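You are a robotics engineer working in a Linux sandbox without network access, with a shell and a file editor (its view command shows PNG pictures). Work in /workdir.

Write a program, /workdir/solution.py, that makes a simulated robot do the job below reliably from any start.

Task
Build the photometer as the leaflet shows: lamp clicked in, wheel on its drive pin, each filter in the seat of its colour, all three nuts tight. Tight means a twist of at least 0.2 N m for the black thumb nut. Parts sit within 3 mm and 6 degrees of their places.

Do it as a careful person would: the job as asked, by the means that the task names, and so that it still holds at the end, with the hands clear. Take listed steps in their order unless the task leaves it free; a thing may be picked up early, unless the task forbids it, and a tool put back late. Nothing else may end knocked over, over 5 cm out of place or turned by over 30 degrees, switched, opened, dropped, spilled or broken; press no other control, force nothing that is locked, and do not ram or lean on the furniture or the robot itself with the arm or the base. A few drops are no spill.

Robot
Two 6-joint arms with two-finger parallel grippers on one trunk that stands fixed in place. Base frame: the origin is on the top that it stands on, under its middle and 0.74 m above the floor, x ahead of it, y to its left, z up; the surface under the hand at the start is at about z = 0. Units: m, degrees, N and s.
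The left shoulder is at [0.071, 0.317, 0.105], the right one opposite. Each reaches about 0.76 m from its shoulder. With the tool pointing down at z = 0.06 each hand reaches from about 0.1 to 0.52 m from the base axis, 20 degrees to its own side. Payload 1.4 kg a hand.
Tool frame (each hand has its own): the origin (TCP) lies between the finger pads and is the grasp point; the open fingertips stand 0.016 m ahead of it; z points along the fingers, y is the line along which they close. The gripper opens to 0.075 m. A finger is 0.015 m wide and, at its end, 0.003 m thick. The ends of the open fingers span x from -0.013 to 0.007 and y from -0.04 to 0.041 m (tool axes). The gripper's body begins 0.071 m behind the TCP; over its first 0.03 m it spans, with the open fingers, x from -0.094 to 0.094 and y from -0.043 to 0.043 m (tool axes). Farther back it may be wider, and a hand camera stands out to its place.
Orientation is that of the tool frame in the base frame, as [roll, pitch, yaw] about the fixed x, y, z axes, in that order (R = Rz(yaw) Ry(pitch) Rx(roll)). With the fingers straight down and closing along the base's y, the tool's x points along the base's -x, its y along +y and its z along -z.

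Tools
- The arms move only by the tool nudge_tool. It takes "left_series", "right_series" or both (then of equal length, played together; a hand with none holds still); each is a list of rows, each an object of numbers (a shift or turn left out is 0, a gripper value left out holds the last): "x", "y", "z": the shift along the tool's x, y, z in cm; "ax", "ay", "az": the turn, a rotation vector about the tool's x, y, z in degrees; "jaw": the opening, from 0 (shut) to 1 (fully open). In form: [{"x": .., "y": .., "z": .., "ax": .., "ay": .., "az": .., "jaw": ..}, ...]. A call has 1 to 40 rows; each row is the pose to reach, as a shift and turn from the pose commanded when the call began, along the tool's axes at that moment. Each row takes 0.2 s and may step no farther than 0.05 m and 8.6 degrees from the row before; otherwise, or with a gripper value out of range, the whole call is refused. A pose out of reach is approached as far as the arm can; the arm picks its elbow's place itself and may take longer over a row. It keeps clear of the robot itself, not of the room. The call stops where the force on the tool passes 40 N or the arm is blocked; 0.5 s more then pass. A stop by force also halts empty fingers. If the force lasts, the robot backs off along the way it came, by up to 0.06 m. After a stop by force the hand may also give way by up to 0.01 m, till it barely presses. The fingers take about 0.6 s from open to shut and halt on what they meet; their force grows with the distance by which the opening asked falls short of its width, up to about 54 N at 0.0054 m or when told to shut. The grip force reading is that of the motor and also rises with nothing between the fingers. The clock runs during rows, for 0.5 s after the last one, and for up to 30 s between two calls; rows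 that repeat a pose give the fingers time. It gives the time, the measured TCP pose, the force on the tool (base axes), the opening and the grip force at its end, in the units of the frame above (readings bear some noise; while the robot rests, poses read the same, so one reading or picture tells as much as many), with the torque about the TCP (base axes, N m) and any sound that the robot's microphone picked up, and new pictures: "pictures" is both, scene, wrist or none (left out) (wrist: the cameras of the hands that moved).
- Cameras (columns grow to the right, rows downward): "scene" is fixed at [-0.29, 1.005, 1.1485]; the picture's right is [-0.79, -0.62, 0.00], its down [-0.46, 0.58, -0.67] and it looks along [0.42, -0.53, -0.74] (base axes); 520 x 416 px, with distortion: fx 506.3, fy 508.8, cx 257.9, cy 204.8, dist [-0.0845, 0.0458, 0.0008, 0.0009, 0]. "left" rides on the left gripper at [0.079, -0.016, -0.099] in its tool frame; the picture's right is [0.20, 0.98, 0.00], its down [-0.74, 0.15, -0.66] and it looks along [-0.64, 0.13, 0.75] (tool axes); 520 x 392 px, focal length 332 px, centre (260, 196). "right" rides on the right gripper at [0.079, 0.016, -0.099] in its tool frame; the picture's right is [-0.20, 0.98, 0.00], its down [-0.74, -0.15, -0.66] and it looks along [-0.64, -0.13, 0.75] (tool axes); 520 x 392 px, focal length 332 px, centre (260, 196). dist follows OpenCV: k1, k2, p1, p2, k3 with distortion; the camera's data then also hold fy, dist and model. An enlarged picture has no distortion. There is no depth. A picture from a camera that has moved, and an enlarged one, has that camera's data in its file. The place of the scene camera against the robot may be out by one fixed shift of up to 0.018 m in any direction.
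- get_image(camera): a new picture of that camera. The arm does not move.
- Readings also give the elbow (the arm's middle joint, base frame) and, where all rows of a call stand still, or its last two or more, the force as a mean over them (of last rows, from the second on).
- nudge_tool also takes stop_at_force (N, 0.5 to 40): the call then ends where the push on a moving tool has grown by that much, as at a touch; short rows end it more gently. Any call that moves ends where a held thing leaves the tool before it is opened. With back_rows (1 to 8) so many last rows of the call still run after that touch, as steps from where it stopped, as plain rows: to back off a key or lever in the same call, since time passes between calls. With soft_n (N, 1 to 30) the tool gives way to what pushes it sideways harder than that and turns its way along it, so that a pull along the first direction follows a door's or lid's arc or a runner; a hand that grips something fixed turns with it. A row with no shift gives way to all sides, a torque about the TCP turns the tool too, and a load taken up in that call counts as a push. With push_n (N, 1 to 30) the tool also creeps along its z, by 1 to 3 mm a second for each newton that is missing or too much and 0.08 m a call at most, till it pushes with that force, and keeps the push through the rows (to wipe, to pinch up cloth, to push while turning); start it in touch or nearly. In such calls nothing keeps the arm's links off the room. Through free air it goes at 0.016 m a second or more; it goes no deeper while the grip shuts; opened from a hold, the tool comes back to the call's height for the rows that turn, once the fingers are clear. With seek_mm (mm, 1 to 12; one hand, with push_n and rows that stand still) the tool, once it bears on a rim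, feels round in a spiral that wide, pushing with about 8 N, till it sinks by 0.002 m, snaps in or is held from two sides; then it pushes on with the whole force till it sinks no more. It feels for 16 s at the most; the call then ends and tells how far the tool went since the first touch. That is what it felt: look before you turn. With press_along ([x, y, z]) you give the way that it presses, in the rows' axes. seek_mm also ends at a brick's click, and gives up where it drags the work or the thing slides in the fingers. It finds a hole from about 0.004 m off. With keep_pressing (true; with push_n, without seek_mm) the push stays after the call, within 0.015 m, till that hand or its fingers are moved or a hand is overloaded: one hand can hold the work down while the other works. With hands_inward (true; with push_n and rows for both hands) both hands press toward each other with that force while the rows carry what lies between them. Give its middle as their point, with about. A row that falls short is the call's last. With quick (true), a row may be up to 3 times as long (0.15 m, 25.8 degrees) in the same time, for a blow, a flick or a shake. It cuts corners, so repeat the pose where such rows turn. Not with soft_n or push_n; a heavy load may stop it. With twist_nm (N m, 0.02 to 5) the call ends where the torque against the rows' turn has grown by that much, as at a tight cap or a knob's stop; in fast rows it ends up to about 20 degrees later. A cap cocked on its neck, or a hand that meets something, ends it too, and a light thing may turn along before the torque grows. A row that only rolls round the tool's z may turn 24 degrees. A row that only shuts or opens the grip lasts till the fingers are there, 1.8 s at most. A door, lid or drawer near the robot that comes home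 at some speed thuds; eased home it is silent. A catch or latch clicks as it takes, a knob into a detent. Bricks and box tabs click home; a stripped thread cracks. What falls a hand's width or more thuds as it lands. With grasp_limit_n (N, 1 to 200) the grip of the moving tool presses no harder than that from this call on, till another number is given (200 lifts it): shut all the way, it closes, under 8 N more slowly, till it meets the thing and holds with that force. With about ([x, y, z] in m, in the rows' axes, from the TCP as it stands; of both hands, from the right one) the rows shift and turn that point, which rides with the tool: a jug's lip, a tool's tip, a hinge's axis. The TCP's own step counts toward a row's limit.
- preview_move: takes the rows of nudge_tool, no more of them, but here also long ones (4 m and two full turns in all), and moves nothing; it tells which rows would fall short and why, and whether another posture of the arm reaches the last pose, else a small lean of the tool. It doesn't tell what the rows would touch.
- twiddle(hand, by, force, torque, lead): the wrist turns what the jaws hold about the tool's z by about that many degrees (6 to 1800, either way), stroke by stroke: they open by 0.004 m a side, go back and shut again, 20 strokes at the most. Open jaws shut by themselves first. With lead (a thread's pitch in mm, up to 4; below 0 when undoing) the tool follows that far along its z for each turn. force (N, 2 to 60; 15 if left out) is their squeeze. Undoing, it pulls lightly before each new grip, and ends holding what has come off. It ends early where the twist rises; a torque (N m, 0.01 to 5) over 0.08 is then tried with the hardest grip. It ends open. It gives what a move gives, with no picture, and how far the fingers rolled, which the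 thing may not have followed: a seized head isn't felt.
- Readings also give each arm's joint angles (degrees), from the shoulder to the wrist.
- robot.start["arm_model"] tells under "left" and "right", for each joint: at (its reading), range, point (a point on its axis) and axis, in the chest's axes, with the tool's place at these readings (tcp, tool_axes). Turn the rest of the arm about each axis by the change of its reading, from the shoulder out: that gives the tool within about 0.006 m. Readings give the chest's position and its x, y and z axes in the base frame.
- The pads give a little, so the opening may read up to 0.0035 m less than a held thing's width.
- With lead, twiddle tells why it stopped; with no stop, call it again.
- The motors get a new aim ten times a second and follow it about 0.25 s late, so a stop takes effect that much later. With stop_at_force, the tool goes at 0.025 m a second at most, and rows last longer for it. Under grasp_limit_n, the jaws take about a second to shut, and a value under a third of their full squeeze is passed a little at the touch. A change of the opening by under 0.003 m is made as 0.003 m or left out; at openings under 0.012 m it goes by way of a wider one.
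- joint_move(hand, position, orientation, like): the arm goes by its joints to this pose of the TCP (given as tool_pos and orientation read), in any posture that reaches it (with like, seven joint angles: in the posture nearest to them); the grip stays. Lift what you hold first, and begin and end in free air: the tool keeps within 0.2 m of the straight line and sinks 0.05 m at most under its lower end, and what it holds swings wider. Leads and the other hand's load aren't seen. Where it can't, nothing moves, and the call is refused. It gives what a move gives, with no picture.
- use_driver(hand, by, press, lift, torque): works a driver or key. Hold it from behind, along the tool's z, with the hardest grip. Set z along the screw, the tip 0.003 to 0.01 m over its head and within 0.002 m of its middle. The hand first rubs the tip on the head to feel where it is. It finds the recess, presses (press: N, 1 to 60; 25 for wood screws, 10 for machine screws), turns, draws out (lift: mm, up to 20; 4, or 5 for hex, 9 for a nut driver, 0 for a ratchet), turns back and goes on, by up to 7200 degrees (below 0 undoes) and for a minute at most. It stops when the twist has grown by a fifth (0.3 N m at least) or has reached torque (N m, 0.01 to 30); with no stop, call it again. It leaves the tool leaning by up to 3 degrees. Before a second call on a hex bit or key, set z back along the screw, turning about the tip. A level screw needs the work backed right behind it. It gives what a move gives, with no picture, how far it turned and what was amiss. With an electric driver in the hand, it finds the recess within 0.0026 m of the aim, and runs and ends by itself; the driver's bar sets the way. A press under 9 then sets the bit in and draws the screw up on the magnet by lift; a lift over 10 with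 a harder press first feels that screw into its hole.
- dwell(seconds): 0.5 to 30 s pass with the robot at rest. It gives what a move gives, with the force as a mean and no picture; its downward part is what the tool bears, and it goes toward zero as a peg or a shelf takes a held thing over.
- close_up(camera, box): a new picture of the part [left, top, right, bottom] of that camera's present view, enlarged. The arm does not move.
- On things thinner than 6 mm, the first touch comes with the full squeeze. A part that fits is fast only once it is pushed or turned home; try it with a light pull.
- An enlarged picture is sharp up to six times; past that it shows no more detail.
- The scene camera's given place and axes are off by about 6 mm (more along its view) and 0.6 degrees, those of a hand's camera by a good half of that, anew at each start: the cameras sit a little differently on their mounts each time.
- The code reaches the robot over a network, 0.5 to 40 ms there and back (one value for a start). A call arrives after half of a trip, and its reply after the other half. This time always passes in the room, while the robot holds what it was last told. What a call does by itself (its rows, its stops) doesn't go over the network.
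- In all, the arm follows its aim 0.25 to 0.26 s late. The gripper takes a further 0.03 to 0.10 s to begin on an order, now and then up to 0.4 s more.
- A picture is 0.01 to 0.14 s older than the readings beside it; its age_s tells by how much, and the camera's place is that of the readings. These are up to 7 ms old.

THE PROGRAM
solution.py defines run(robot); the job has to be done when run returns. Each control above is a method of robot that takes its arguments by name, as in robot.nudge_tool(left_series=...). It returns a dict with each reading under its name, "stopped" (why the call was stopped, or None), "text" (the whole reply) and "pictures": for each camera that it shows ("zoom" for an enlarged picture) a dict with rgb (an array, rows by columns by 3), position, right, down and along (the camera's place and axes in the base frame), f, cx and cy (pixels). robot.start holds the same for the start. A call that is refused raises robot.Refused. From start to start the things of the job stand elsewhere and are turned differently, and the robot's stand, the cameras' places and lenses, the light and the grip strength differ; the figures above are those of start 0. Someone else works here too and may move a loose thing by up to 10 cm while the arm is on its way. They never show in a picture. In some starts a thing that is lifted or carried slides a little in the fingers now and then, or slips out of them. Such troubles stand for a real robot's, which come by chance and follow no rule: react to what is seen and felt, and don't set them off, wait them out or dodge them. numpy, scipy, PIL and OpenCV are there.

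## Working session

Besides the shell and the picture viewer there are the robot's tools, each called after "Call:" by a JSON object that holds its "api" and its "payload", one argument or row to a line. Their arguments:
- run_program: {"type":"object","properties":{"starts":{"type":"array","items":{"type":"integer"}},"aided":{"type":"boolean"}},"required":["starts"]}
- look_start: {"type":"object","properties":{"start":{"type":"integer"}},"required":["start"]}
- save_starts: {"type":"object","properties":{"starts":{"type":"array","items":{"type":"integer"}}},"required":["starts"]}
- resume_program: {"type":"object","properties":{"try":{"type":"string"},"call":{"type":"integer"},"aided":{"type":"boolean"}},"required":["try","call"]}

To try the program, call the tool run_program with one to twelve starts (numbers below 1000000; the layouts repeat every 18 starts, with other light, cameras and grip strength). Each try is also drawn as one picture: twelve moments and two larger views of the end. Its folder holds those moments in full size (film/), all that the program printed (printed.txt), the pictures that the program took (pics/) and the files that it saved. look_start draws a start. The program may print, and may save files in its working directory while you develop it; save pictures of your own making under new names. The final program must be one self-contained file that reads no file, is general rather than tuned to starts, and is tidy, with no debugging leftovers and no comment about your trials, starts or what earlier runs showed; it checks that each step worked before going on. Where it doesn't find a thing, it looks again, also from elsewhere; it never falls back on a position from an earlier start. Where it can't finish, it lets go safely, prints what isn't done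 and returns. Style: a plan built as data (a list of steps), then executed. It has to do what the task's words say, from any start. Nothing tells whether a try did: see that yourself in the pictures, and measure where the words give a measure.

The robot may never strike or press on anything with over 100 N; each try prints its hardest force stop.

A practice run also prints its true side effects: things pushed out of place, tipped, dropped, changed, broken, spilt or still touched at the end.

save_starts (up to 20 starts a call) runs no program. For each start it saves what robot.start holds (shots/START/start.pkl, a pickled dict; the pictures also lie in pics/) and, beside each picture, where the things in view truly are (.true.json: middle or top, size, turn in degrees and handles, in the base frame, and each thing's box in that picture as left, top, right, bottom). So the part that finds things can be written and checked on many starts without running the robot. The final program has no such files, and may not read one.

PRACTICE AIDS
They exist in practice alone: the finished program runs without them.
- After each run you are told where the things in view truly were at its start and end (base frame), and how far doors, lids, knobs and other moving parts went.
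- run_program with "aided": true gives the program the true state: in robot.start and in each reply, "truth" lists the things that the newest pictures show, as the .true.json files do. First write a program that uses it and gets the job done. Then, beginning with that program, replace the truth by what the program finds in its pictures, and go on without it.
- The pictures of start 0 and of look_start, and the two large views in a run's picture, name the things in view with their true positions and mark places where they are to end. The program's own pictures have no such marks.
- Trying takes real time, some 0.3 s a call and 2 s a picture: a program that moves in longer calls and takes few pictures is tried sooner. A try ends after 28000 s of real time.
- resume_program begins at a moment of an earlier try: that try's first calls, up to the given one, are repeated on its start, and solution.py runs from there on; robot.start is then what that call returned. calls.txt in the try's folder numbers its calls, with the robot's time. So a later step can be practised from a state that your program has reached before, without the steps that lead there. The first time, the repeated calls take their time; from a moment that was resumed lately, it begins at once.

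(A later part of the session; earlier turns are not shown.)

```bash
cd /workdir/dev; wc -l src/*; cat build.sh; cat drive_solution.py; cat src/00_head* src/10_geo* src/20_things*
```

```text
   21 src/00_head.py
  154 src/10_geometry.py
  211 src/20_things.py
  275 src/30_vision.py
  199 src/35_finding.py
  126 src/40_arm.py
  250 src/45_moves.py
   79 src/50_plan.py
  170 src/60_builder.py
  339 src/70_builder.py
   39 src/90_run.py
 1863 total
#!/bin/sh
cat /workdir/dev/src/*.py > /workdir/dev/lib.py
import sys; sys.path.insert(0,'/workdir/dev')
import lib as M,hooks
def run(robot): hooks.drive(robot,M)
"""Builds the photometer in the leaflet's order, guided by the two hand cameras.

Lengths are in millimetres, poses are 4 x 4 matrices, and angles are radians
unless they are written as constants times DEG.
"""
from contextlib import suppress
from dataclasses import dataclass, field
from functools import cache, cached_property

import cv2
import numpy as np
from numpy.linalg import inv, norm
from scipy.ndimage import grey_closing
from scipy.optimize import least_squares
from scipy.sparse import csr_matrix, vstack
from scipy.spatial import ConvexHull
from scipy.spatial.transform import Rotation

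cv2.setNumThreads(1)
DEG = np.pi / 180


# ------------------------------------------------------------------ geometry

def turn(axis, angle):
    """Pose(s) turned about axis 0, 1 or 2."""
    angle = np.asarray(angle, float)
    i, j = (axis + 1) % 3, (axis + 2) % 3
    pose = np.zeros(angle.shape + (4, 4)) + np.eye(4)
    pose[..., i, i] = pose[..., j, j] = np.cos(angle)
    pose[..., j, i], pose[..., i, j] = np.sin(angle), -np.sin(angle)
    return pose


def shift(x=0.0, y=0.0, z=0.0):
    """Pose(s) shifted without a turn."""
    place = np.stack(np.broadcast_arrays(x, y, z), -1)
    pose = np.zeros(place.shape[:-1] + (4, 4)) + np.eye(4)
    pose[..., :3, 3] = place
    return pose


def twisted(twist):
    """The pose given by a shift and a rotation vector."""
    pose = shift(*twist[:3])
    pose[:3, :3] = Rotation.from_rotvec(twist[3:]).as_matrix()
    return pose


def twist_of(pose):
    """Shift and rotation vector of one pose or of a row of poses."""
    return np.concatenate([pose[..., :3, 3], Rotation.from_matrix(pose[..., :3, :3]).as_rotvec()], -1)


def carried(pose, points):
    """Points taken from the frame of the pose(s) into the parent frame."""
    return points @ np.swapaxes(pose[..., :3, :3], -1, -2) + pose[..., None, :3, 3]


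def yaw_of(pose):
    return np.arctan2(pose[..., 1, 0], pose[..., 0, 0])


def lean_of(pose):
    return np.arccos(np.clip(pose[..., 2, 2], -1, 1))


def levelled(pose):
    return shift(*pose[:3, 3]) @ turn(2, yaw_of(pose))


def wrapped(angle, period=2 * np.pi):
    return (angle + period / 2) % period - period / 2


def circle(radius, z, count, at=(0, 0)):
    angle = np.arange(count) * 2 * np.pi / count
    return np.c_[at[0] + radius * np.cos(angle), at[1] + radius * np.sin(angle), np.full(count, z)]


class Shape:
    """A thing's visible edges and its solid pieces, in its own frame."""

    def __init__(self):
        self.edges = np.zeros((0, 3, 3))  # point, direction, and the side it is seen from
        self.walls, self.drums, self.blocks = [], [], []

    def rim(self, radius, z, facing=0, at=(0, 0)):
        """A level circle; facing 1 keeps only the half toward the eye, -1 the other half."""
        count = int(np.clip(5 * radius, 20, 100))
        out = circle(1, 0, count)
        return self._add(circle(radius, z, count, at), np.cross([0, 0, 1], out), facing * out)

    def underside(self, *radii, z=0):
        """Level circles that show only from below."""
        for radius in radii:
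            out = circle(1, 0, int(np.clip(5 * radius, 20, 100)))
            self._add(radius * out + (0, 0, z), np.cross([0, 0, 1], out), (0, 0, -1))
        return self

    def line(self, start, end, facing=(0, 0, 0), step=4):
        span = np.subtract(end, start)
        count = max(3, int(norm(span) / step))
        return self._add(start + np.outer((np.arange(count) + 0.5) / count, span), span / norm(span), facing)

    def wall(self, radius, low, high, at=(0, 0)):
        """The two outlines of an upright cylinder."""
        self.walls.append((np.array(at), radius, np.linspace(low, high, int(4 + (high - low) / 3))))
        return self

    def drum(self, radius, low, high, at=(0, 0)):
        """A solid upright cylinder."""
        self.drums.append((np.array(at), radius, low, high))
        return self

    def block(self, corners):
        """A convex solid."""
        self.blocks.append(np.unique(ConvexHull(corners).equations.round(6), axis=0))
        return self

    def box(self, xs, ys, zs):
        return self.block([(x, y, z) for x in xs for y in ys for z in zs])

    def _add(self, *columns):
        self.edges = np.concatenate([self.edges, np.stack(np.broadcast_arrays(*columns), 1)])
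        return self

    @cached_property
    def points(self):
        """Points all over the shape."""
        return np.vstack([self.edges[::3, 0]] + [circle(radius, z, 10, at) for at, radius, low, high in self.drums
                                                 for z in np.linspace(low, high, 2 + int((high - low) / 20))])

    def outline(self, eye):
        """Points and directions of the edges that face the eye and are not hidden by the shape."""
        point, direction, facing = self.edges.transpose(1, 0, 2)
        sight = (eye - point) / norm(eye - point, axis=1, keepdims=True)
        seen = (facing * sight).sum(1) >= 0.08 * norm(facing, axis=1)
        points, directions = [point[seen]], [direction[seen]]
        for at, radius, heights in self.walls:
            away = eye[:2] - at
            for side in (-1, 1):
                angle = np.arctan2(away[1], away[0]) + side * np.arccos(radius / max(radius, norm(away)))
                points.append(circle(0, 0, len(heights), at + radius * np.array([np.cos(angle), np.sin(angle)])))
                points[-1][:, 2] = heights
                directions.append(np.tile([0, 0, 1.0], (len(heights), 1)))
        points, directions = np.vstack(points), np.vstack(directions)
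        seen = ~self.hides(points, eye, -0.3)
        return points[seen], directions[seen]

    def hides(self, points, eye, margin):
        """Which points have a solid, grown by the margin, between them and the eye."""
        hidden = np.zeros(len(points), bool)
        ray = eye - points + 1e-9
        for at, radius, low, high in self.drums:
            ends = (np.array([[low - margin], [high + margin]]) - points[:, 2]) / ray[:, 2]
            enter, leave = np.clip(np.sort(ends, 0), 0, 1)
            start = points[:, :2] - at
            nearest = np.clip(-(start * ray[:, :2]).sum(1) / (ray[:, :2] ** 2).sum(1), enter, leave)
            hidden |= (leave > enter) & (norm(start + nearest[:, None] * ray[:, :2], axis=1) < radius + margin)
        for planes in self.blocks:
            rate = ray @ planes[:, :3].T
            crossing = (margin - points @ planes[:, :3].T - planes[:, 3]) / rate
            enter = np.where(rate < 0, crossing, 0).max(1).clip(0)
            hidden |= np.where(rate > 0, crossing, 1).min(1).clip(max=1) > enter
        return hidden

    def distance(self, points):
        """How far each point is, at least, from the solids; below zero inside."""
        gaps = [np.maximum(norm(points[..., :2] - at, axis=-1) - radius,
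                           np.maximum(low - points[..., 2], points[..., 2] - high))
                for at, radius, low, high in self.drums]
        gaps += [(points @ planes[:, :3].T + planes[:, 3]).max(-1) for planes in self.blocks]
        return np.min(gaps, 0)


# -------------------------------------------------------------------- things

SPINDLE, STUD, DRIVE_PIN = (-30, 0), (18, 0), (-30, -22.5)  # on the base
POSTS = ((18, 66), (18, -66))
SEAT_COLOURS = ("red", "orange", "yellow", "green", "teal", "blue", "purple", "white")
SEATS = {colour: tuple(at[:2]) for colour, at in zip(SEAT_COLOURS, circle(48, 0, 8))}  # on the wheel
COLOURS = {  # the ranges of hue, of saturation and of brightness against the table
    "red": ((-8, 9), (0.3, 1), (0.4, 9)), "orange": ((17, 31), (0.3, 1), (0.5, 9)),
    "yellow": ((46, 60), (0.3, 1), (0.6, 9)), "green": ((105, 140), (0.25, 1), (0.3, 9)),
    "teal": ((168, 192), (0.25, 1), (0.4, 9)), "blue": ((226, 245), (0.3, 1), (0.4, 9)),
    "purple": ((272, 298), (0.25, 1), (0.35, 9)), "navy": ((209, 222), (0.35, 1), (0.4, 9)),
    "brass": ((34, 50), (0.3, 1), (0.4, 9)), "lamp": ((46, 80), (0.15, 0.65), (0.7, 9)),
    "brown": ((8, 30), (0.4, 1), (0.3, 9)), "pale": ((0, 360), (0, 0.15), (0.7, 9)), "metal": ((0, 360), (0, 0.55), (0, 9)),
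    "white": ((0, 360), (0, 0.1), (1.05, 9)), "steel": ((0, 360), (0, 0.3), (0.7, 9)),
    "black": ((0, 360), (0, 0.35), (0, 0.6)), "mirror": ((0, 360), (0, 0.55), (0.7, 9))}


@dataclass(eq=False)
class Kind:
    """What one sort of thing looks like. Its frame lies at the middle of its foot."""
    name: str
    shape: Shape
    radius: float
    height: float
    rings: list = ()  # (radius, height) of the circles that catch the eye from above
    patches: list = ()  # (colour, points of that colour)
    grip: tuple = ()  # its width where it is gripped, and the fingertips' height above its foot
    ring_at: tuple = (0, 0)
    period: float = 0.0  # the turn after which it looks the same again; 0 if it is round
    flanks: list = ()  # (colour, points of that colour) on its sides and underneath

    @property
    def middle(self):
        return shift(z=self.height / 2)

    @cached_property
    def reach(self):
        """How far it reaches from its middle."""
        return norm(self.shape.points - self.middle[:3, 3], axis=1).max()

    def colours(self, eye):
        """(colour, points of that colour) as far as they show to an eye."""
        return [(colour, points[~self.shape.hides(points, eye, -0.3)]) for colour, points in (*self.patches, *self.flanks)]


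def flank(colour, *rings):
    return colour, np.vstack([circle(radius, z, 12) for radius, z in rings])


def base_kind():
    shape = Shape().block([(x * (110 - inset), y * (85 - inset), z) for x in (-1, 1) for y in (-1, 1)
                           for z, inset in ((0, 0), (28, 0), (31.8, 4))])
    for side in (-1, 1):
        shape.line((80.05 + 19.95 * side, -54, 32.2), (80.05 + 19.95 * side, 54, 32.2))
        shape.line((61, 55 * side, 32.2), (99, 55 * side, 32.2))
        for y in (48.65, 19.74, 14.52):
            shape.line((70, y * side, 32.2), (90, y * side, 32.2))
        for y in (-34, 0, 34):
            shape.line((80.12 + 15.32 * side, y - 10, 32.2), (80.12 + 15.32 * side, y + 10, 32.2))
        shape.line((109.6 * side, -75, 30.4), (109.6 * side, 75, 30.4), (-side, 0, 0))
        shape.line((-100, 84.6 * side, 30.4), (100, 84.6 * side, 30.4), (0, -side, 0))
    for at, low, top in ((SPINDLE, 56, 88), (POSTS[0], 32, 100), (POSTS[1], 32, 100)):
        shape.wall(4, low + 2, top - 18, at).rim(3, top, -1, at).drum(4, low, top - 1, at)
    shape.rim(28, 56, at=SPINDLE).drum(28, 53, 56, SPINDLE).rim(19.85, 32, 1, SPINDLE).drum(20, 32, 53, SPINDLE)
    shape.rim(4, 38, -1, STUD).rim(4.85, 32, 1, STUD).drum(5, 32, 37, STUD)
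    frame = [(x, y, 32) for x in (62.4, 97.7) for y in (-40, -17, 17, 40)] + [(80, 52, 32), (80, -52, 32)]
    top = [(x, y, 32) for x in (-95, -70, 45) for y in (-70, -45, 45, 70)]
    return Kind("base", shape, 140, 100, [(28, 56)], [("navy", np.array(frame)), ("white", np.array(top))],
                ring_at=SPINDLE, period=360 * DEG)


def wheel_kind():
    shape = Shape().rim(66, 4, -1).rim(66, 0, 1).drum(66, 0, 4).rim(15, 20).rim(4.55, 20).drum(15, 4, 20)
    shape.rim(5.25, 4.2, at=(0, -22.5))
    patches = [("black", circle(60, 4, 16)[1::2])]
    for colour, at in SEATS.items():
        shape.rim(13.9, 9, -1, at).rim(13.9, 4, 1, at).rim(10.9, 9, at=at).drum(13.9, 4, 9, at)
        patches.append((colour, circle(12.4, 9, 8, at)))
    return Kind("wheel", shape, 66, 20, [(66, 3)], patches, (30, 8), period=360 * DEG)


def bridge_kind():
    shape = Shape().box((-19, 19), (-80, 80), (0, 8)).rim(18.6, 24).rim(16.07, 24).drum(18.6, 8, 24)
    for side in (-1, 1):
        for z, facing in ((8, -side), (0, side)):
            shape.line((19 * side, -77, z), (19 * side, 77, z), (facing, 0, 0))
            shape.line((-17, 80 * side, z), (17, 80 * side, z), (0, facing, 0))
        shape.rim(4.95, 8, at=(0, 66 * side))
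    plate = [(x, y, 8) for x in (-12, 12) for y in (-72, -55, -40, 40, 55, 72)]
    return Kind("bridge", shape, 82, 24, [(18.6, 24), (16, 24)], [("navy", np.array(plate))], (37.2, 12),
                period=180 * DEG)


def filter_kind(colour):
    shape = Shape().rim(10, 15.4).rim(6.94, 16).rim(10, 1.1, 1).wall(10, 2, 14).drum(10, 1.1, 15.4)
    shape.underside(8.7, 6.4).underside(10, z=1.1)
    return Kind(colour + " filter", shape, 10, 16, [(10, 15.4)], [(colour, circle(8.4, 16, 12))], (20, 7.5),
                flanks=[flank(colour.replace("white", "pale"), (7.5, 0), (10, 5), (10, 11))])


BASE, WHEEL, BRIDGE = base_kind(), wheel_kind(), bridge_kind()
FILTERS = {colour: filter_kind(colour) for colour in SEAT_COLOURS}
PLUG = Kind("lamp plug",
            Shape().rim(5, 16.2).rim(9, 14.8).rim(9, 0, 1).underside(9, 6.4).wall(9, 1, 13).drum(9, 0, 14.8),
            9, 16, [(9, 14.8), (5, 16.2)], [("lamp", circle(2.5, 16.2, 6)), ("brass", circle(7.3, 16, 10))], (18, 4),
            flanks=[flank("brass", (7.5, 0), (9, 4), (9, 11))])
DIFFUSER = Kind("diffuser",
                Shape().rim(13, 13).rim(13, 0, 1).underside(13, 10.5).wall(13, 1, 12).drum(13, 0, 13),
                13, 14, [(13, 13)], [("white", np.vstack([circle(10, 13.5, 8), circle(4, 14, 4)]))], (26, 3.5),
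                flanks=[flank("pale", (11.7, 0), (13, 4), (13, 9))])
NUT = Kind("thumb nut",
           Shape().rim(7.25, 16).rim(4.35, 16).rim(13.4, 14.6, -1).rim(13.4, 5, 1).underside(7.8, 4.35)
           .underside(13.4, z=5).wall(7.8, 0.5, 3.5).drum(13.3, 5, 14.6).drum(7.2, 0, 16),
           13.5, 16, [(13.3, 14.6), (7.2, 16)], [("black", circle(10, 16, 10)), ("brass", circle(5.8, 16, 8))], (27, 4.5),
           flanks=[flank("black", (11, 5), (13.3, 8), (13.3, 12)), flank("brass", (6, 0), (7.8, 2))])
SPACER = Kind("spacer",
              Shape().rim(9, 48).rim(5.66, 48).rim(9, 0, 1).underside(9, 5.66).wall(9, 2, 46).drum(9, 0, 48),
              9, 48, [(9, 48), (5, 48)], [("steel", circle(7.3, 48, 8)), ("black", circle(1.5, 48, 4))], (18, 32),
              flanks=[flank("metal", (7.3, 0), (9, 12), (9, 36))])
VIAL = Kind("vial",
            Shape().rim(15.7, 52.1).rim(14.5, 29.85, 1).rim(14.5, 1.8, 1).underside(14.5, z=1.8).underside(16, z=36.5)
            .wall(14.5, 3, 28).wall(16, 38, 50).drum(14.5, 0, 37).drum(15.6, 37, 52.1),
            16, 53, [(15.7, 52.1)], [("white", np.vstack([circle(12, 53, 8), circle(5, 53, 4)]))], (32, 37),
            flanks=[flank("brown", (8, 0), (14.5, 9), (14.5, 22)), flank("pale", (16, 45))])
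HOOD = Kind("hood",
            Shape().rim(12, 62.3).rim(23, 60, -1).rim(21, 62, 1).rim(23, 0, 1).underside(23, 20.5).wall(23, 2, 58).drum(23, 0, 60),
            23, 62, [(23, 60), (12, 62.3)], [("black", circle(17, 62, 12)), ("mirror", circle(6, 62.3, 6))], (46, 42),
            flanks=[flank("black", (7, 0), (23, 15), (23, 45))])
POLE = Kind("camera pole", Shape().drum(52, 0, 50).drum(42, 0, 110).drum(35, 0, 200, (-25, 0)).drum(45, 0, 500, (-65, 0)),
            110, 500)
SHOULDER = Kind("shoulder", Shape().drum(55, 0, 140), 55, 140)
PILLAR = Kind("backdrop", Shape().drum(40, 0, 90).drum(40, 0, 280, (25, 0)), 65, 280)

FINGER = np.array([  # along the tool's z: how far back a finger reaches in x, and its thickness
    (-71, -94, 28), (-54, -94, 23), (-47, -72, 20), (-40, -60, 17), (-27, -45, 12), (-13, -31, 7), (3, -17, 4.5),
    (16.3, -5, 2.5)])


def hand_shape(opening):
    """The fingers and what else of the hand its camera sees, in the tool's frame."""
    shape = Shape().box((-94, 12), (-70, 70), (-140, -58))
    for side in (-1, 1):
        for sections in (FINGER[5:], FINGER[3:6], FINGER[1:4]):
            shape.block([(x, side * (opening / 2 + y), z) for z, back, thickness in sections
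                         for x in (7.5, back) for y in (0, thickness)])
    return shape


def hand_points(opening, side):
    """Points all over the hand, in the tool's frame."""
    points = []
    for z in (16.3, 12, 8, 3, -2, -8, -13, -20, -27, -34, -40, -47, -54):
        back, thickness = (np.interp(z, FINGER[:, 0], column) for column in FINGER.T[1:])
        points += [(x, sign * (opening / 2 + y), z) for x in np.linspace(back, 7, 4 if z > 0 else 6 if z > -30 else 8)
                   for y in (0, thickness) for sign in (-1, 1)]
    points += [(x, y, z) for x in np.linspace(-94, 10, 8) for y in np.linspace(-43, 43, 7) for z in (-71, -101)]
    camera = np.array([84, -16 if side == "left" else 16, -103])
    points += [camera + (x, y, z) for x in (-15, 15) for y in (-15, 0, 15) for z in (-15, 15)]
    return np.vstack([points, np.linspace(camera, (-10, 0, -140), 6)]
                     + [circle(36, z, 8, (-44, 0)) for z in (-140, -180)])


def open_fingers():
    """The outline of the fully open fingers against the table, in the tool's frame."""
    shape = Shape()
    outside = np.array([(6.29, 39.94, 15.56), (7.36, 44.14, -12.74), (8.29, 54.49, -40)])
    inside = np.array([(5.94, 37.5, 16.2), (-4.9, 37.5, 16.51), (-16.81, 37.5, 3.38), (-28.68, 37.5, -14)])
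    for corners in (outside, inside, outside * [1, -1, 1], inside * [1, -1, 1]):
        for start, end in zip(corners, corners[1:]):
            shape.line(start, end, step=1.5)
    return shape


@dataclass(eq=False)
class Thing:
    kind: Kind
    pose: np.ndarray
    lost: bool = False  # it is no longer known to be at that pose

    @property
    def place(self):
        return self.pose[:3, 3]

    @property
    def upright(self):
        return lean_of(self.pose) < 4 * DEG

    @property
    def solid(self):
        return self.kind.shape, self.pose

    @property
    def points(self):
        return carried(self.pose, self.kind.shape.points)

    def distance(self, points):
        return self.kind.shape.distance(carried(inv(self.pose), points))


def joined(things, frame):
    """One shape for all these upright things, in the given frame."""
    whole = Shape()
    for thing in things:
        shape, pose = thing.kind.shape, inv(frame) @ thing.pose
        spin, side, rise = pose[:2, :2], pose[:2, 3], pose[2, 3]
        whole.edges = np.concatenate([whole.edges, shape.edges @ pose[:3, :3].T + np.outer([1, 0, 0], pose[:3, 3])])
        whole.walls += [(spin @ at + side, radius, heights + rise) for at, radius, heights in shape.walls]
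        whole.drums += [(spin @ at + side, radius, low + rise, high + rise) for at, radius, low, high in shape.drums]
        whole.blocks += [planes @ inv(pose) for planes in shape.blocks]
    return whole
```

```bash
cd /workdir/dev; cat src/30_vision* 
```

```text
# -------------------------------------------------------------------- vision

def sample(image, pixels):
    pixels = pixels.astype(np.float32)
    return cv2.remap(image, pixels[..., 0], pixels[..., 1], cv2.INTER_LINEAR)


def edge_field(image, floor):
    """Edges as vectors at twice their angle: long where an edge is clear, whatever its sign."""
    gx, gy = cv2.Sobel(image, -1, 1, 0, scale=1 / 8), cv2.Sobel(image, -1, 0, 1, scale=1 / 8)
    xx, yy, xy = (cv2.transform(a * b, np.ones((1, 3))) for a, b in ((gx, gx), (gy, gy), (gx, gy)))
    return np.dstack([xx - yy, 2 * xy]) / (xx + yy + floor ** 2)[..., None]


class Picture:
    """One picture with its lens, the camera's pose and the hand that shows in it."""

    def __init__(self, data, eye, hand=None, grey=None):
        self.data, self.grey, self.colour_maps = data, grey, {}
        self.focal, self.centre = data["f"], np.array([data["cx"], data["cy"]]) - 0.5
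        self.size = np.array(data["rgb"].shape[1::-1])
        self.eye, self.hand = eye, hand

    def forget(self):
        """Frees the memory that all that was worked out from the picture takes."""
        self.colour_maps.clear()
        for name in ("rgb", "edges", "hsv", "plan"):
            vars(self).pop(name, None)

    def shrunk(self, factor):
        data = {name: self.data[name] * factor for name in ("f", "cx", "cy")}
        data["rgb"] = cv2.resize(self.data["rgb"], None, fx=factor, fy=factor, interpolation=cv2.INTER_AREA)
        return Picture(data, self.eye, self.hand, self.grey)

    @cached_property
    def rgb(self):
        return cv2.GaussianBlur(self.data["rgb"].astype(np.float32), (0, 0), 0.8)

    @cached_property
    def grain(self):
        """The slope of brightness that noise alone gives."""
        return max(0.5, float(np.median(norm(cv2.Sobel(self.rgb, -1, 1, 0, scale=1 / 8)[::3, ::3], axis=2))))

    @cached_property
    def edges(self):
        return edge_field(self.rgb, 3 * self.grain)

    @cached_property
    def hsv(self):
        return cv2.split(cv2.cvtColor(self.rgb / np.float32(self.grey), cv2.COLOR_RGB2HSV))

    @cached_property
    def clear(self):
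        """1 where the hand leaves the view free."""
        u, v = np.meshgrid(*((np.arange(0, size, 4) + 1.5 - at) / self.focal for size, at in zip(self.size, self.centre)))
        view = inv(self.hand[1]) @ self.eye
        far = carried(view, 1000 * np.c_[u.ravel(), v.ravel(), np.ones(u.size)])
        free = ~self.hand[0].hides(far, view[:3, 3], 1).reshape(u.shape)
        return cv2.resize(free.astype(np.float32), tuple(self.size))

    def colour_map(self, colour):
        """For each pixel, from 0 to 1, how well it fits the colour."""
        if colour not in self.colour_maps:
            hue, saturation, brightness = self.hsv
            ranges = COLOURS[colour]
            hue = wrapped(hue - np.float32(np.mean(ranges[0])), 360) + np.float32(np.mean(ranges[0]))
            outside = [np.maximum(np.maximum(low - value, value - high), 0) / softness for value, (low, high), softness
                       in zip((hue, saturation, brightness), ranges, (3, 0.08, 0.15))]
            self.colour_maps[colour] = np.exp(-sum(each ** 2 for each in outside)) * self.clear
        return self.colour_maps[colour]

    def likeness(self, kind, poses):
        """For each pose, from 0 to 1, how well the picture has the colours of a thing that stands there."""
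        shares = []
        for colour, points in kind.patches:
            pixels = self.project(carried(poses, points))
            found, seen = sample(self.colour_map(colour), pixels), sample(self.clear, pixels)
            shares.append((found.mean(1) + 0.03) / (seen.mean(1) + 0.1))
        return np.prod(shares, 0) ** (1 / len(shares))

    def tint(self, kind, pose):
        """From 0 to 1, how well the picture has the colours of a thing in any attitude."""
        shares = []
        for colour, points in kind.colours((inv(pose) @ self.eye)[:3, 3]):
            points = carried(pose, points)
            points = points[self.shows(points)]
            if len(points):
                shares += list(sample(self.colour_map(colour), self.project(points)[None])[0])
        return np.sum(shares) / (len(shares) + 1)

    @cached_property
    def plan(self):
        return Plan(self)

    def sees(self, points):
        """Which far points are in the frame and beside the hand."""
        return sample(self.clear, self.project(points)[None])[0] > 0.5

    def project(self, points):
        local = carried(inv(self.eye), points)
        return self.centre + self.focal * local[..., :2] / np.maximum(local[..., 2:], 1)

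    def shows(self, points, others=(), margin=2.0):
        """Which points are in the frame and hidden neither by the hand nor by other (shape, pose) pairs."""
        pixels = self.project(points)
        seen = ((pixels > 3) & (pixels < self.size - 4)).all(1)
        for shape, pose, grown in [(*other, 0.5) for other in others] + ([(*self.hand, margin)] if self.hand else []):
            back = inv(pose)
            seen &= ~shape.hides(carried(back, points), (back @ self.eye)[:3, 3], grown)
        return seen


class Outline:
    """A shape's visible edge points in one picture, and how they move with the shape."""

    def __init__(self, picture, shape, pose, others, margin):
        self.picture = picture
        points, directions = shape.outline((inv(pose) @ picture.eye)[:3, 3])
        seen = picture.shows(carried(pose, points), others, margin)
        points, directions = points[seen], directions[seen]
        view = inv(picture.eye) @ pose
        local = carried(view, points)
        self.pixels = picture.project(carried(pose, points))
        self.scale = picture.focal / local[:, 2]
        lens = np.zeros((len(points), 2, 3))
        lens[:, 0, 0] = lens[:, 1, 1] = 1
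        lens[:, :, 2] = -local[:, :2] / local[:, 2:]
        by_shift = self.scale[:, None, None] * lens @ view[:3, :3]
        self.motion = np.concatenate([by_shift, np.cross(points[:, None], by_shift)], 2)
        along = np.einsum("nij,nj->ni", by_shift, directions)
        self.along = along / norm(along, axis=1, keepdims=True)
        self.across = self.along[:, ::-1] * [-1, 1]

    def agreement(self, twists, blur):
        """How well the picture's edges follow the outline after each of the twists."""
        edges = cv2.GaussianBlur(self.picture.edges, (0, 0), blur) if blur else self.picture.edges
        found = sample(edges, self.pixels + np.tensordot(twists, self.motion, (1, 2)))
        x, y = self.across.T
        return (found * np.c_[x * x - y * y, 2 * x * y]).sum(2).mean(1)

    def misses(self, reach):
        """How far across the outline the likeliest edge lies, in pixels, and how clear it is."""
        steps = np.arange(-reach - 1.5, reach + 1.6, 0.5)
        grid = self.pixels[:, None] + steps[:, None] * self.across[:, None]
        profile = sum(sample(self.picture.rgb, grid + k * self.along[:, None]) for k in (-1.5, 0, 1.5))
        slope = norm(profile[:, 4:] - profile[:, :-4], axis=2) / 6
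        before, here, after = slope[:, :-2], slope[:, 1:-1], slope[:, 2:]
        merit = np.sqrt(here) * (here >= after) * (here > before) * np.exp(-1.4 * (steps[3:-3] / reach) ** 2)
        best = np.arange(len(merit)), merit.argmax(1)
        before, here, after = before[best], here[best], after[best]
        miss = steps[3:-3][best[1]] + 0.25 * (before - after) / np.minimum(before - 2 * here + after, -1e-6)
        return miss, (merit[best] > 0) * here ** 2 / (here ** 2 + (3 * self.picture.grain) ** 2)


@dataclass
class Fit:
    pose: np.ndarray
    quality: float = 0.0  # from 0 for no likeness to 1 for every edge in place
    count: int = 0  # edge points in view
    certainty: np.ndarray = None  # inverse covariance of a twist of the pose, from the pictures alone

    def good(self, quality=0.3, count=25):
        return self.quality > quality and self.count >= count

    @property
    def evidence(self):
        return (self.quality - 0.45) * np.sqrt(self.count)


def slack(shifts, turns, frame=np.eye(4)):
    """The twists by which a guess may be off: millimetres along and degrees about the axes of a frame."""
    axes = frame[:3, :3]
    twists = np.block([[axes, np.cross(frame[:3, 3], axes.T).T], [np.zeros((3, 3)), axes]])
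    return twists * np.r_[np.broadcast_to(shifts, 3), np.broadcast_to(turns, 3) * DEG]


def search(outline, spread):
    """The twist, within about twice the spread, that lays the outline best on the picture's edges."""
    random = np.random.default_rng(0)
    motion = outline.motion @ spread
    squares, axes = np.linalg.eigh(np.einsum("nij,nik->jk", motion, motion) / len(motion))
    squares = abs(squares)
    seeds, width = np.zeros((1, 6)), 1.5 * np.sqrt(squares[-1])
    cell = width / 2
    while width > 1:
        steps = random.normal(size=(1200, 6)) / np.sqrt(0.7 + squares / width ** 2) @ axes.T
        tries = np.vstack([seeds, seeds[random.integers(len(seeds), size=len(steps))] + steps])
        merit = outline.agreement(tries @ spread.T, max(0.8, width / 5)) * np.exp(-0.01 * (tries ** 2).sum(1))
        tries = tries[np.argsort(-merit)]
        rivals = np.unique(np.round(tries @ axes * np.sqrt(squares) / cell)[:, -2:], axis=0, return_index=True)[1]
        seeds, width = np.vstack([tries[:10], tries[np.sort(rivals)[1:9]]]), 0.65 * width
    return spread @ seeds[0]


def fit(shape, guess, spread, pictures, others=(), margin=2.0):
    """Lays a shape on the pictures' edges, from a guess and the slack that it has."""
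    def outlines(pose):
        every = [Outline(picture, shape, pose, others, margin) for picture in pictures]
        return [outline for outline in every if len(outline.pixels) >= 8]

    first = outlines(guess)
    if not first:
        return Fit(guess)
    pose, certainty = guess @ twisted(search(first[0], spread)), None
    for reach in (5, 4, 4, 3, 3, 2, 2, 2):
        rows, misses = [np.zeros((0, 6))], [[]]
        for outline in outlines(pose):
            miss, clear = outline.misses(reach)
            noise = np.hypot(0.5, 0.15 * outline.scale)
            weight = np.sqrt(clear / (1 + (miss / np.maximum(noise, reach - 2.0)) ** 2)) / noise
            rows.append(weight[:, None] * np.einsum("ni,nij->nj", outline.across, outline.motion))
            misses.append(weight * miss)
        rows, prior = np.vstack(rows), inv(spread @ spread.T)
        certainty = rows.T @ rows
        pull = rows.T @ np.concatenate(misses) - prior @ twist_of(inv(guess) @ pose)
        pose = pose @ twisted(np.linalg.solve(certainty + prior, pull))
    last = outlines(pose)
    counts = [len(outline.pixels) for outline in last]
    quality = np.dot([outline.agreement(np.zeros((1, 6)), 0)[0] for outline in last], counts) / max(1, sum(counts))
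    return Fit(pose, quality, sum(counts), certainty)


def ring_scores(edges, radius):
    """For each pixel, how well the edges round it make a circle of that radius."""
    y, x = np.mgrid[-int(radius) - 2:int(radius) + 3, -int(radius) - 2:int(radius) + 3] + 1e-6
    band = np.exp(-((np.hypot(x, y) - radius) / max(0.7, 0.03 * radius)) ** 2)
    band /= band.sum() * (x * x + y * y)
    return cv2.filter2D(edges[0], -1, band * (x * x - y * y)) + cv2.filter2D(edges[1], -1, band * 2 * x * y)


class Plan:
    """A picture redrawn as if the camera looked straight down, so that level circles are round."""

    def __init__(self, picture):
        self.picture, self.known = picture, {}
        focal, (cx, cy) = picture.focal, picture.centre
        lens = np.array([[focal, 0, cx], [0, focal, cy], [0, 0, 1]]) @ picture.eye[:3, :3].T
        corners = np.array([(u, v, 1) for u in (0, picture.size[0]) for v in (0, picture.size[1])]) @ inv(lens).T
        corners = focal * np.clip(corners[:, :2] / np.maximum(-corners[:, 2:], 1e-3), -1.5, 1.5)
        self.origin = corners.min(0)
        size = np.maximum(corners.max(0) - self.origin, 8).astype(int)
        warp = lens @ [[1, 0, self.origin[0]], [0, 1, self.origin[1]], [0, 0, -focal]]
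        image = cv2.warpPerspective(picture.rgb, warp, tuple(size), flags=cv2.INTER_LINEAR | cv2.WARP_INVERSE_MAP)
        self.edges = cv2.split(edge_field(image, 3 * picture.grain))

    def circles(self, rings, floor):
        """Places (x, y, score) where such rings show on a thing that stands at the floor's height."""
        key = tuple(rings), floor
            eye, focal = self.picture.eye[:3, 3], self.picture.focal
            depth = max(eye[2] - floor - rings[0][1], 40)
            scores = sum(ring_scores(self.edges, radius * focal / depth) for radius, _ in rings) / len(rings)
            v, u = np.nonzero((scores >= cv2.dilate(scores, np.ones((7, 7)))) & (scores > 0.2))
            best = np.argsort(-scores[v, u])[:40]
            self.known[key] = np.c_[eye[:2] + (np.c_[u, v] + self.origin) * depth / focal, scores[v, u]][best]

    def spots(self, kind, floor):
        """The likeliest poses of such a thing, best first, each with a score from 0 to 1."""
        circles = self.circles(kind.rings, floor)
        if not len(circles):
            return []
        yaws = np.arange(0, kind.period + 1e-9, 3 * DEG)
        poses = shift(circles[:, :1], circles[:, 1:2], floor) @ turn(2, yaws) @ shift(*-np.array(kind.ring_at))
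        likeness = self.picture.likeness(kind, poses.reshape(-1, 4, 4)).reshape(len(circles), -1)
        scores, best = likeness.max(1) * circles[:, 2], likeness.argmax(1)
        return [(scores[i], poses[i, best[i]]) for i in np.argsort(-scores)[:6] if likeness[i, best[i]] > 0.35]


def table_grey(pictures):
    """The colour that a camera gives to the grey table."""
    pixels = np.vstack([picture.rgb[:250:4, ::4].reshape(-1, 3) for picture in pictures])
    pixels = pixels[(pixels.min(1) > np.maximum(60, 0.7 * pixels.max(1))) & (pixels.max(1) < 240)]
    return np.median(pixels / pixels.mean(1, keepdims=True), 0) * np.median(pixels.mean(1))
```

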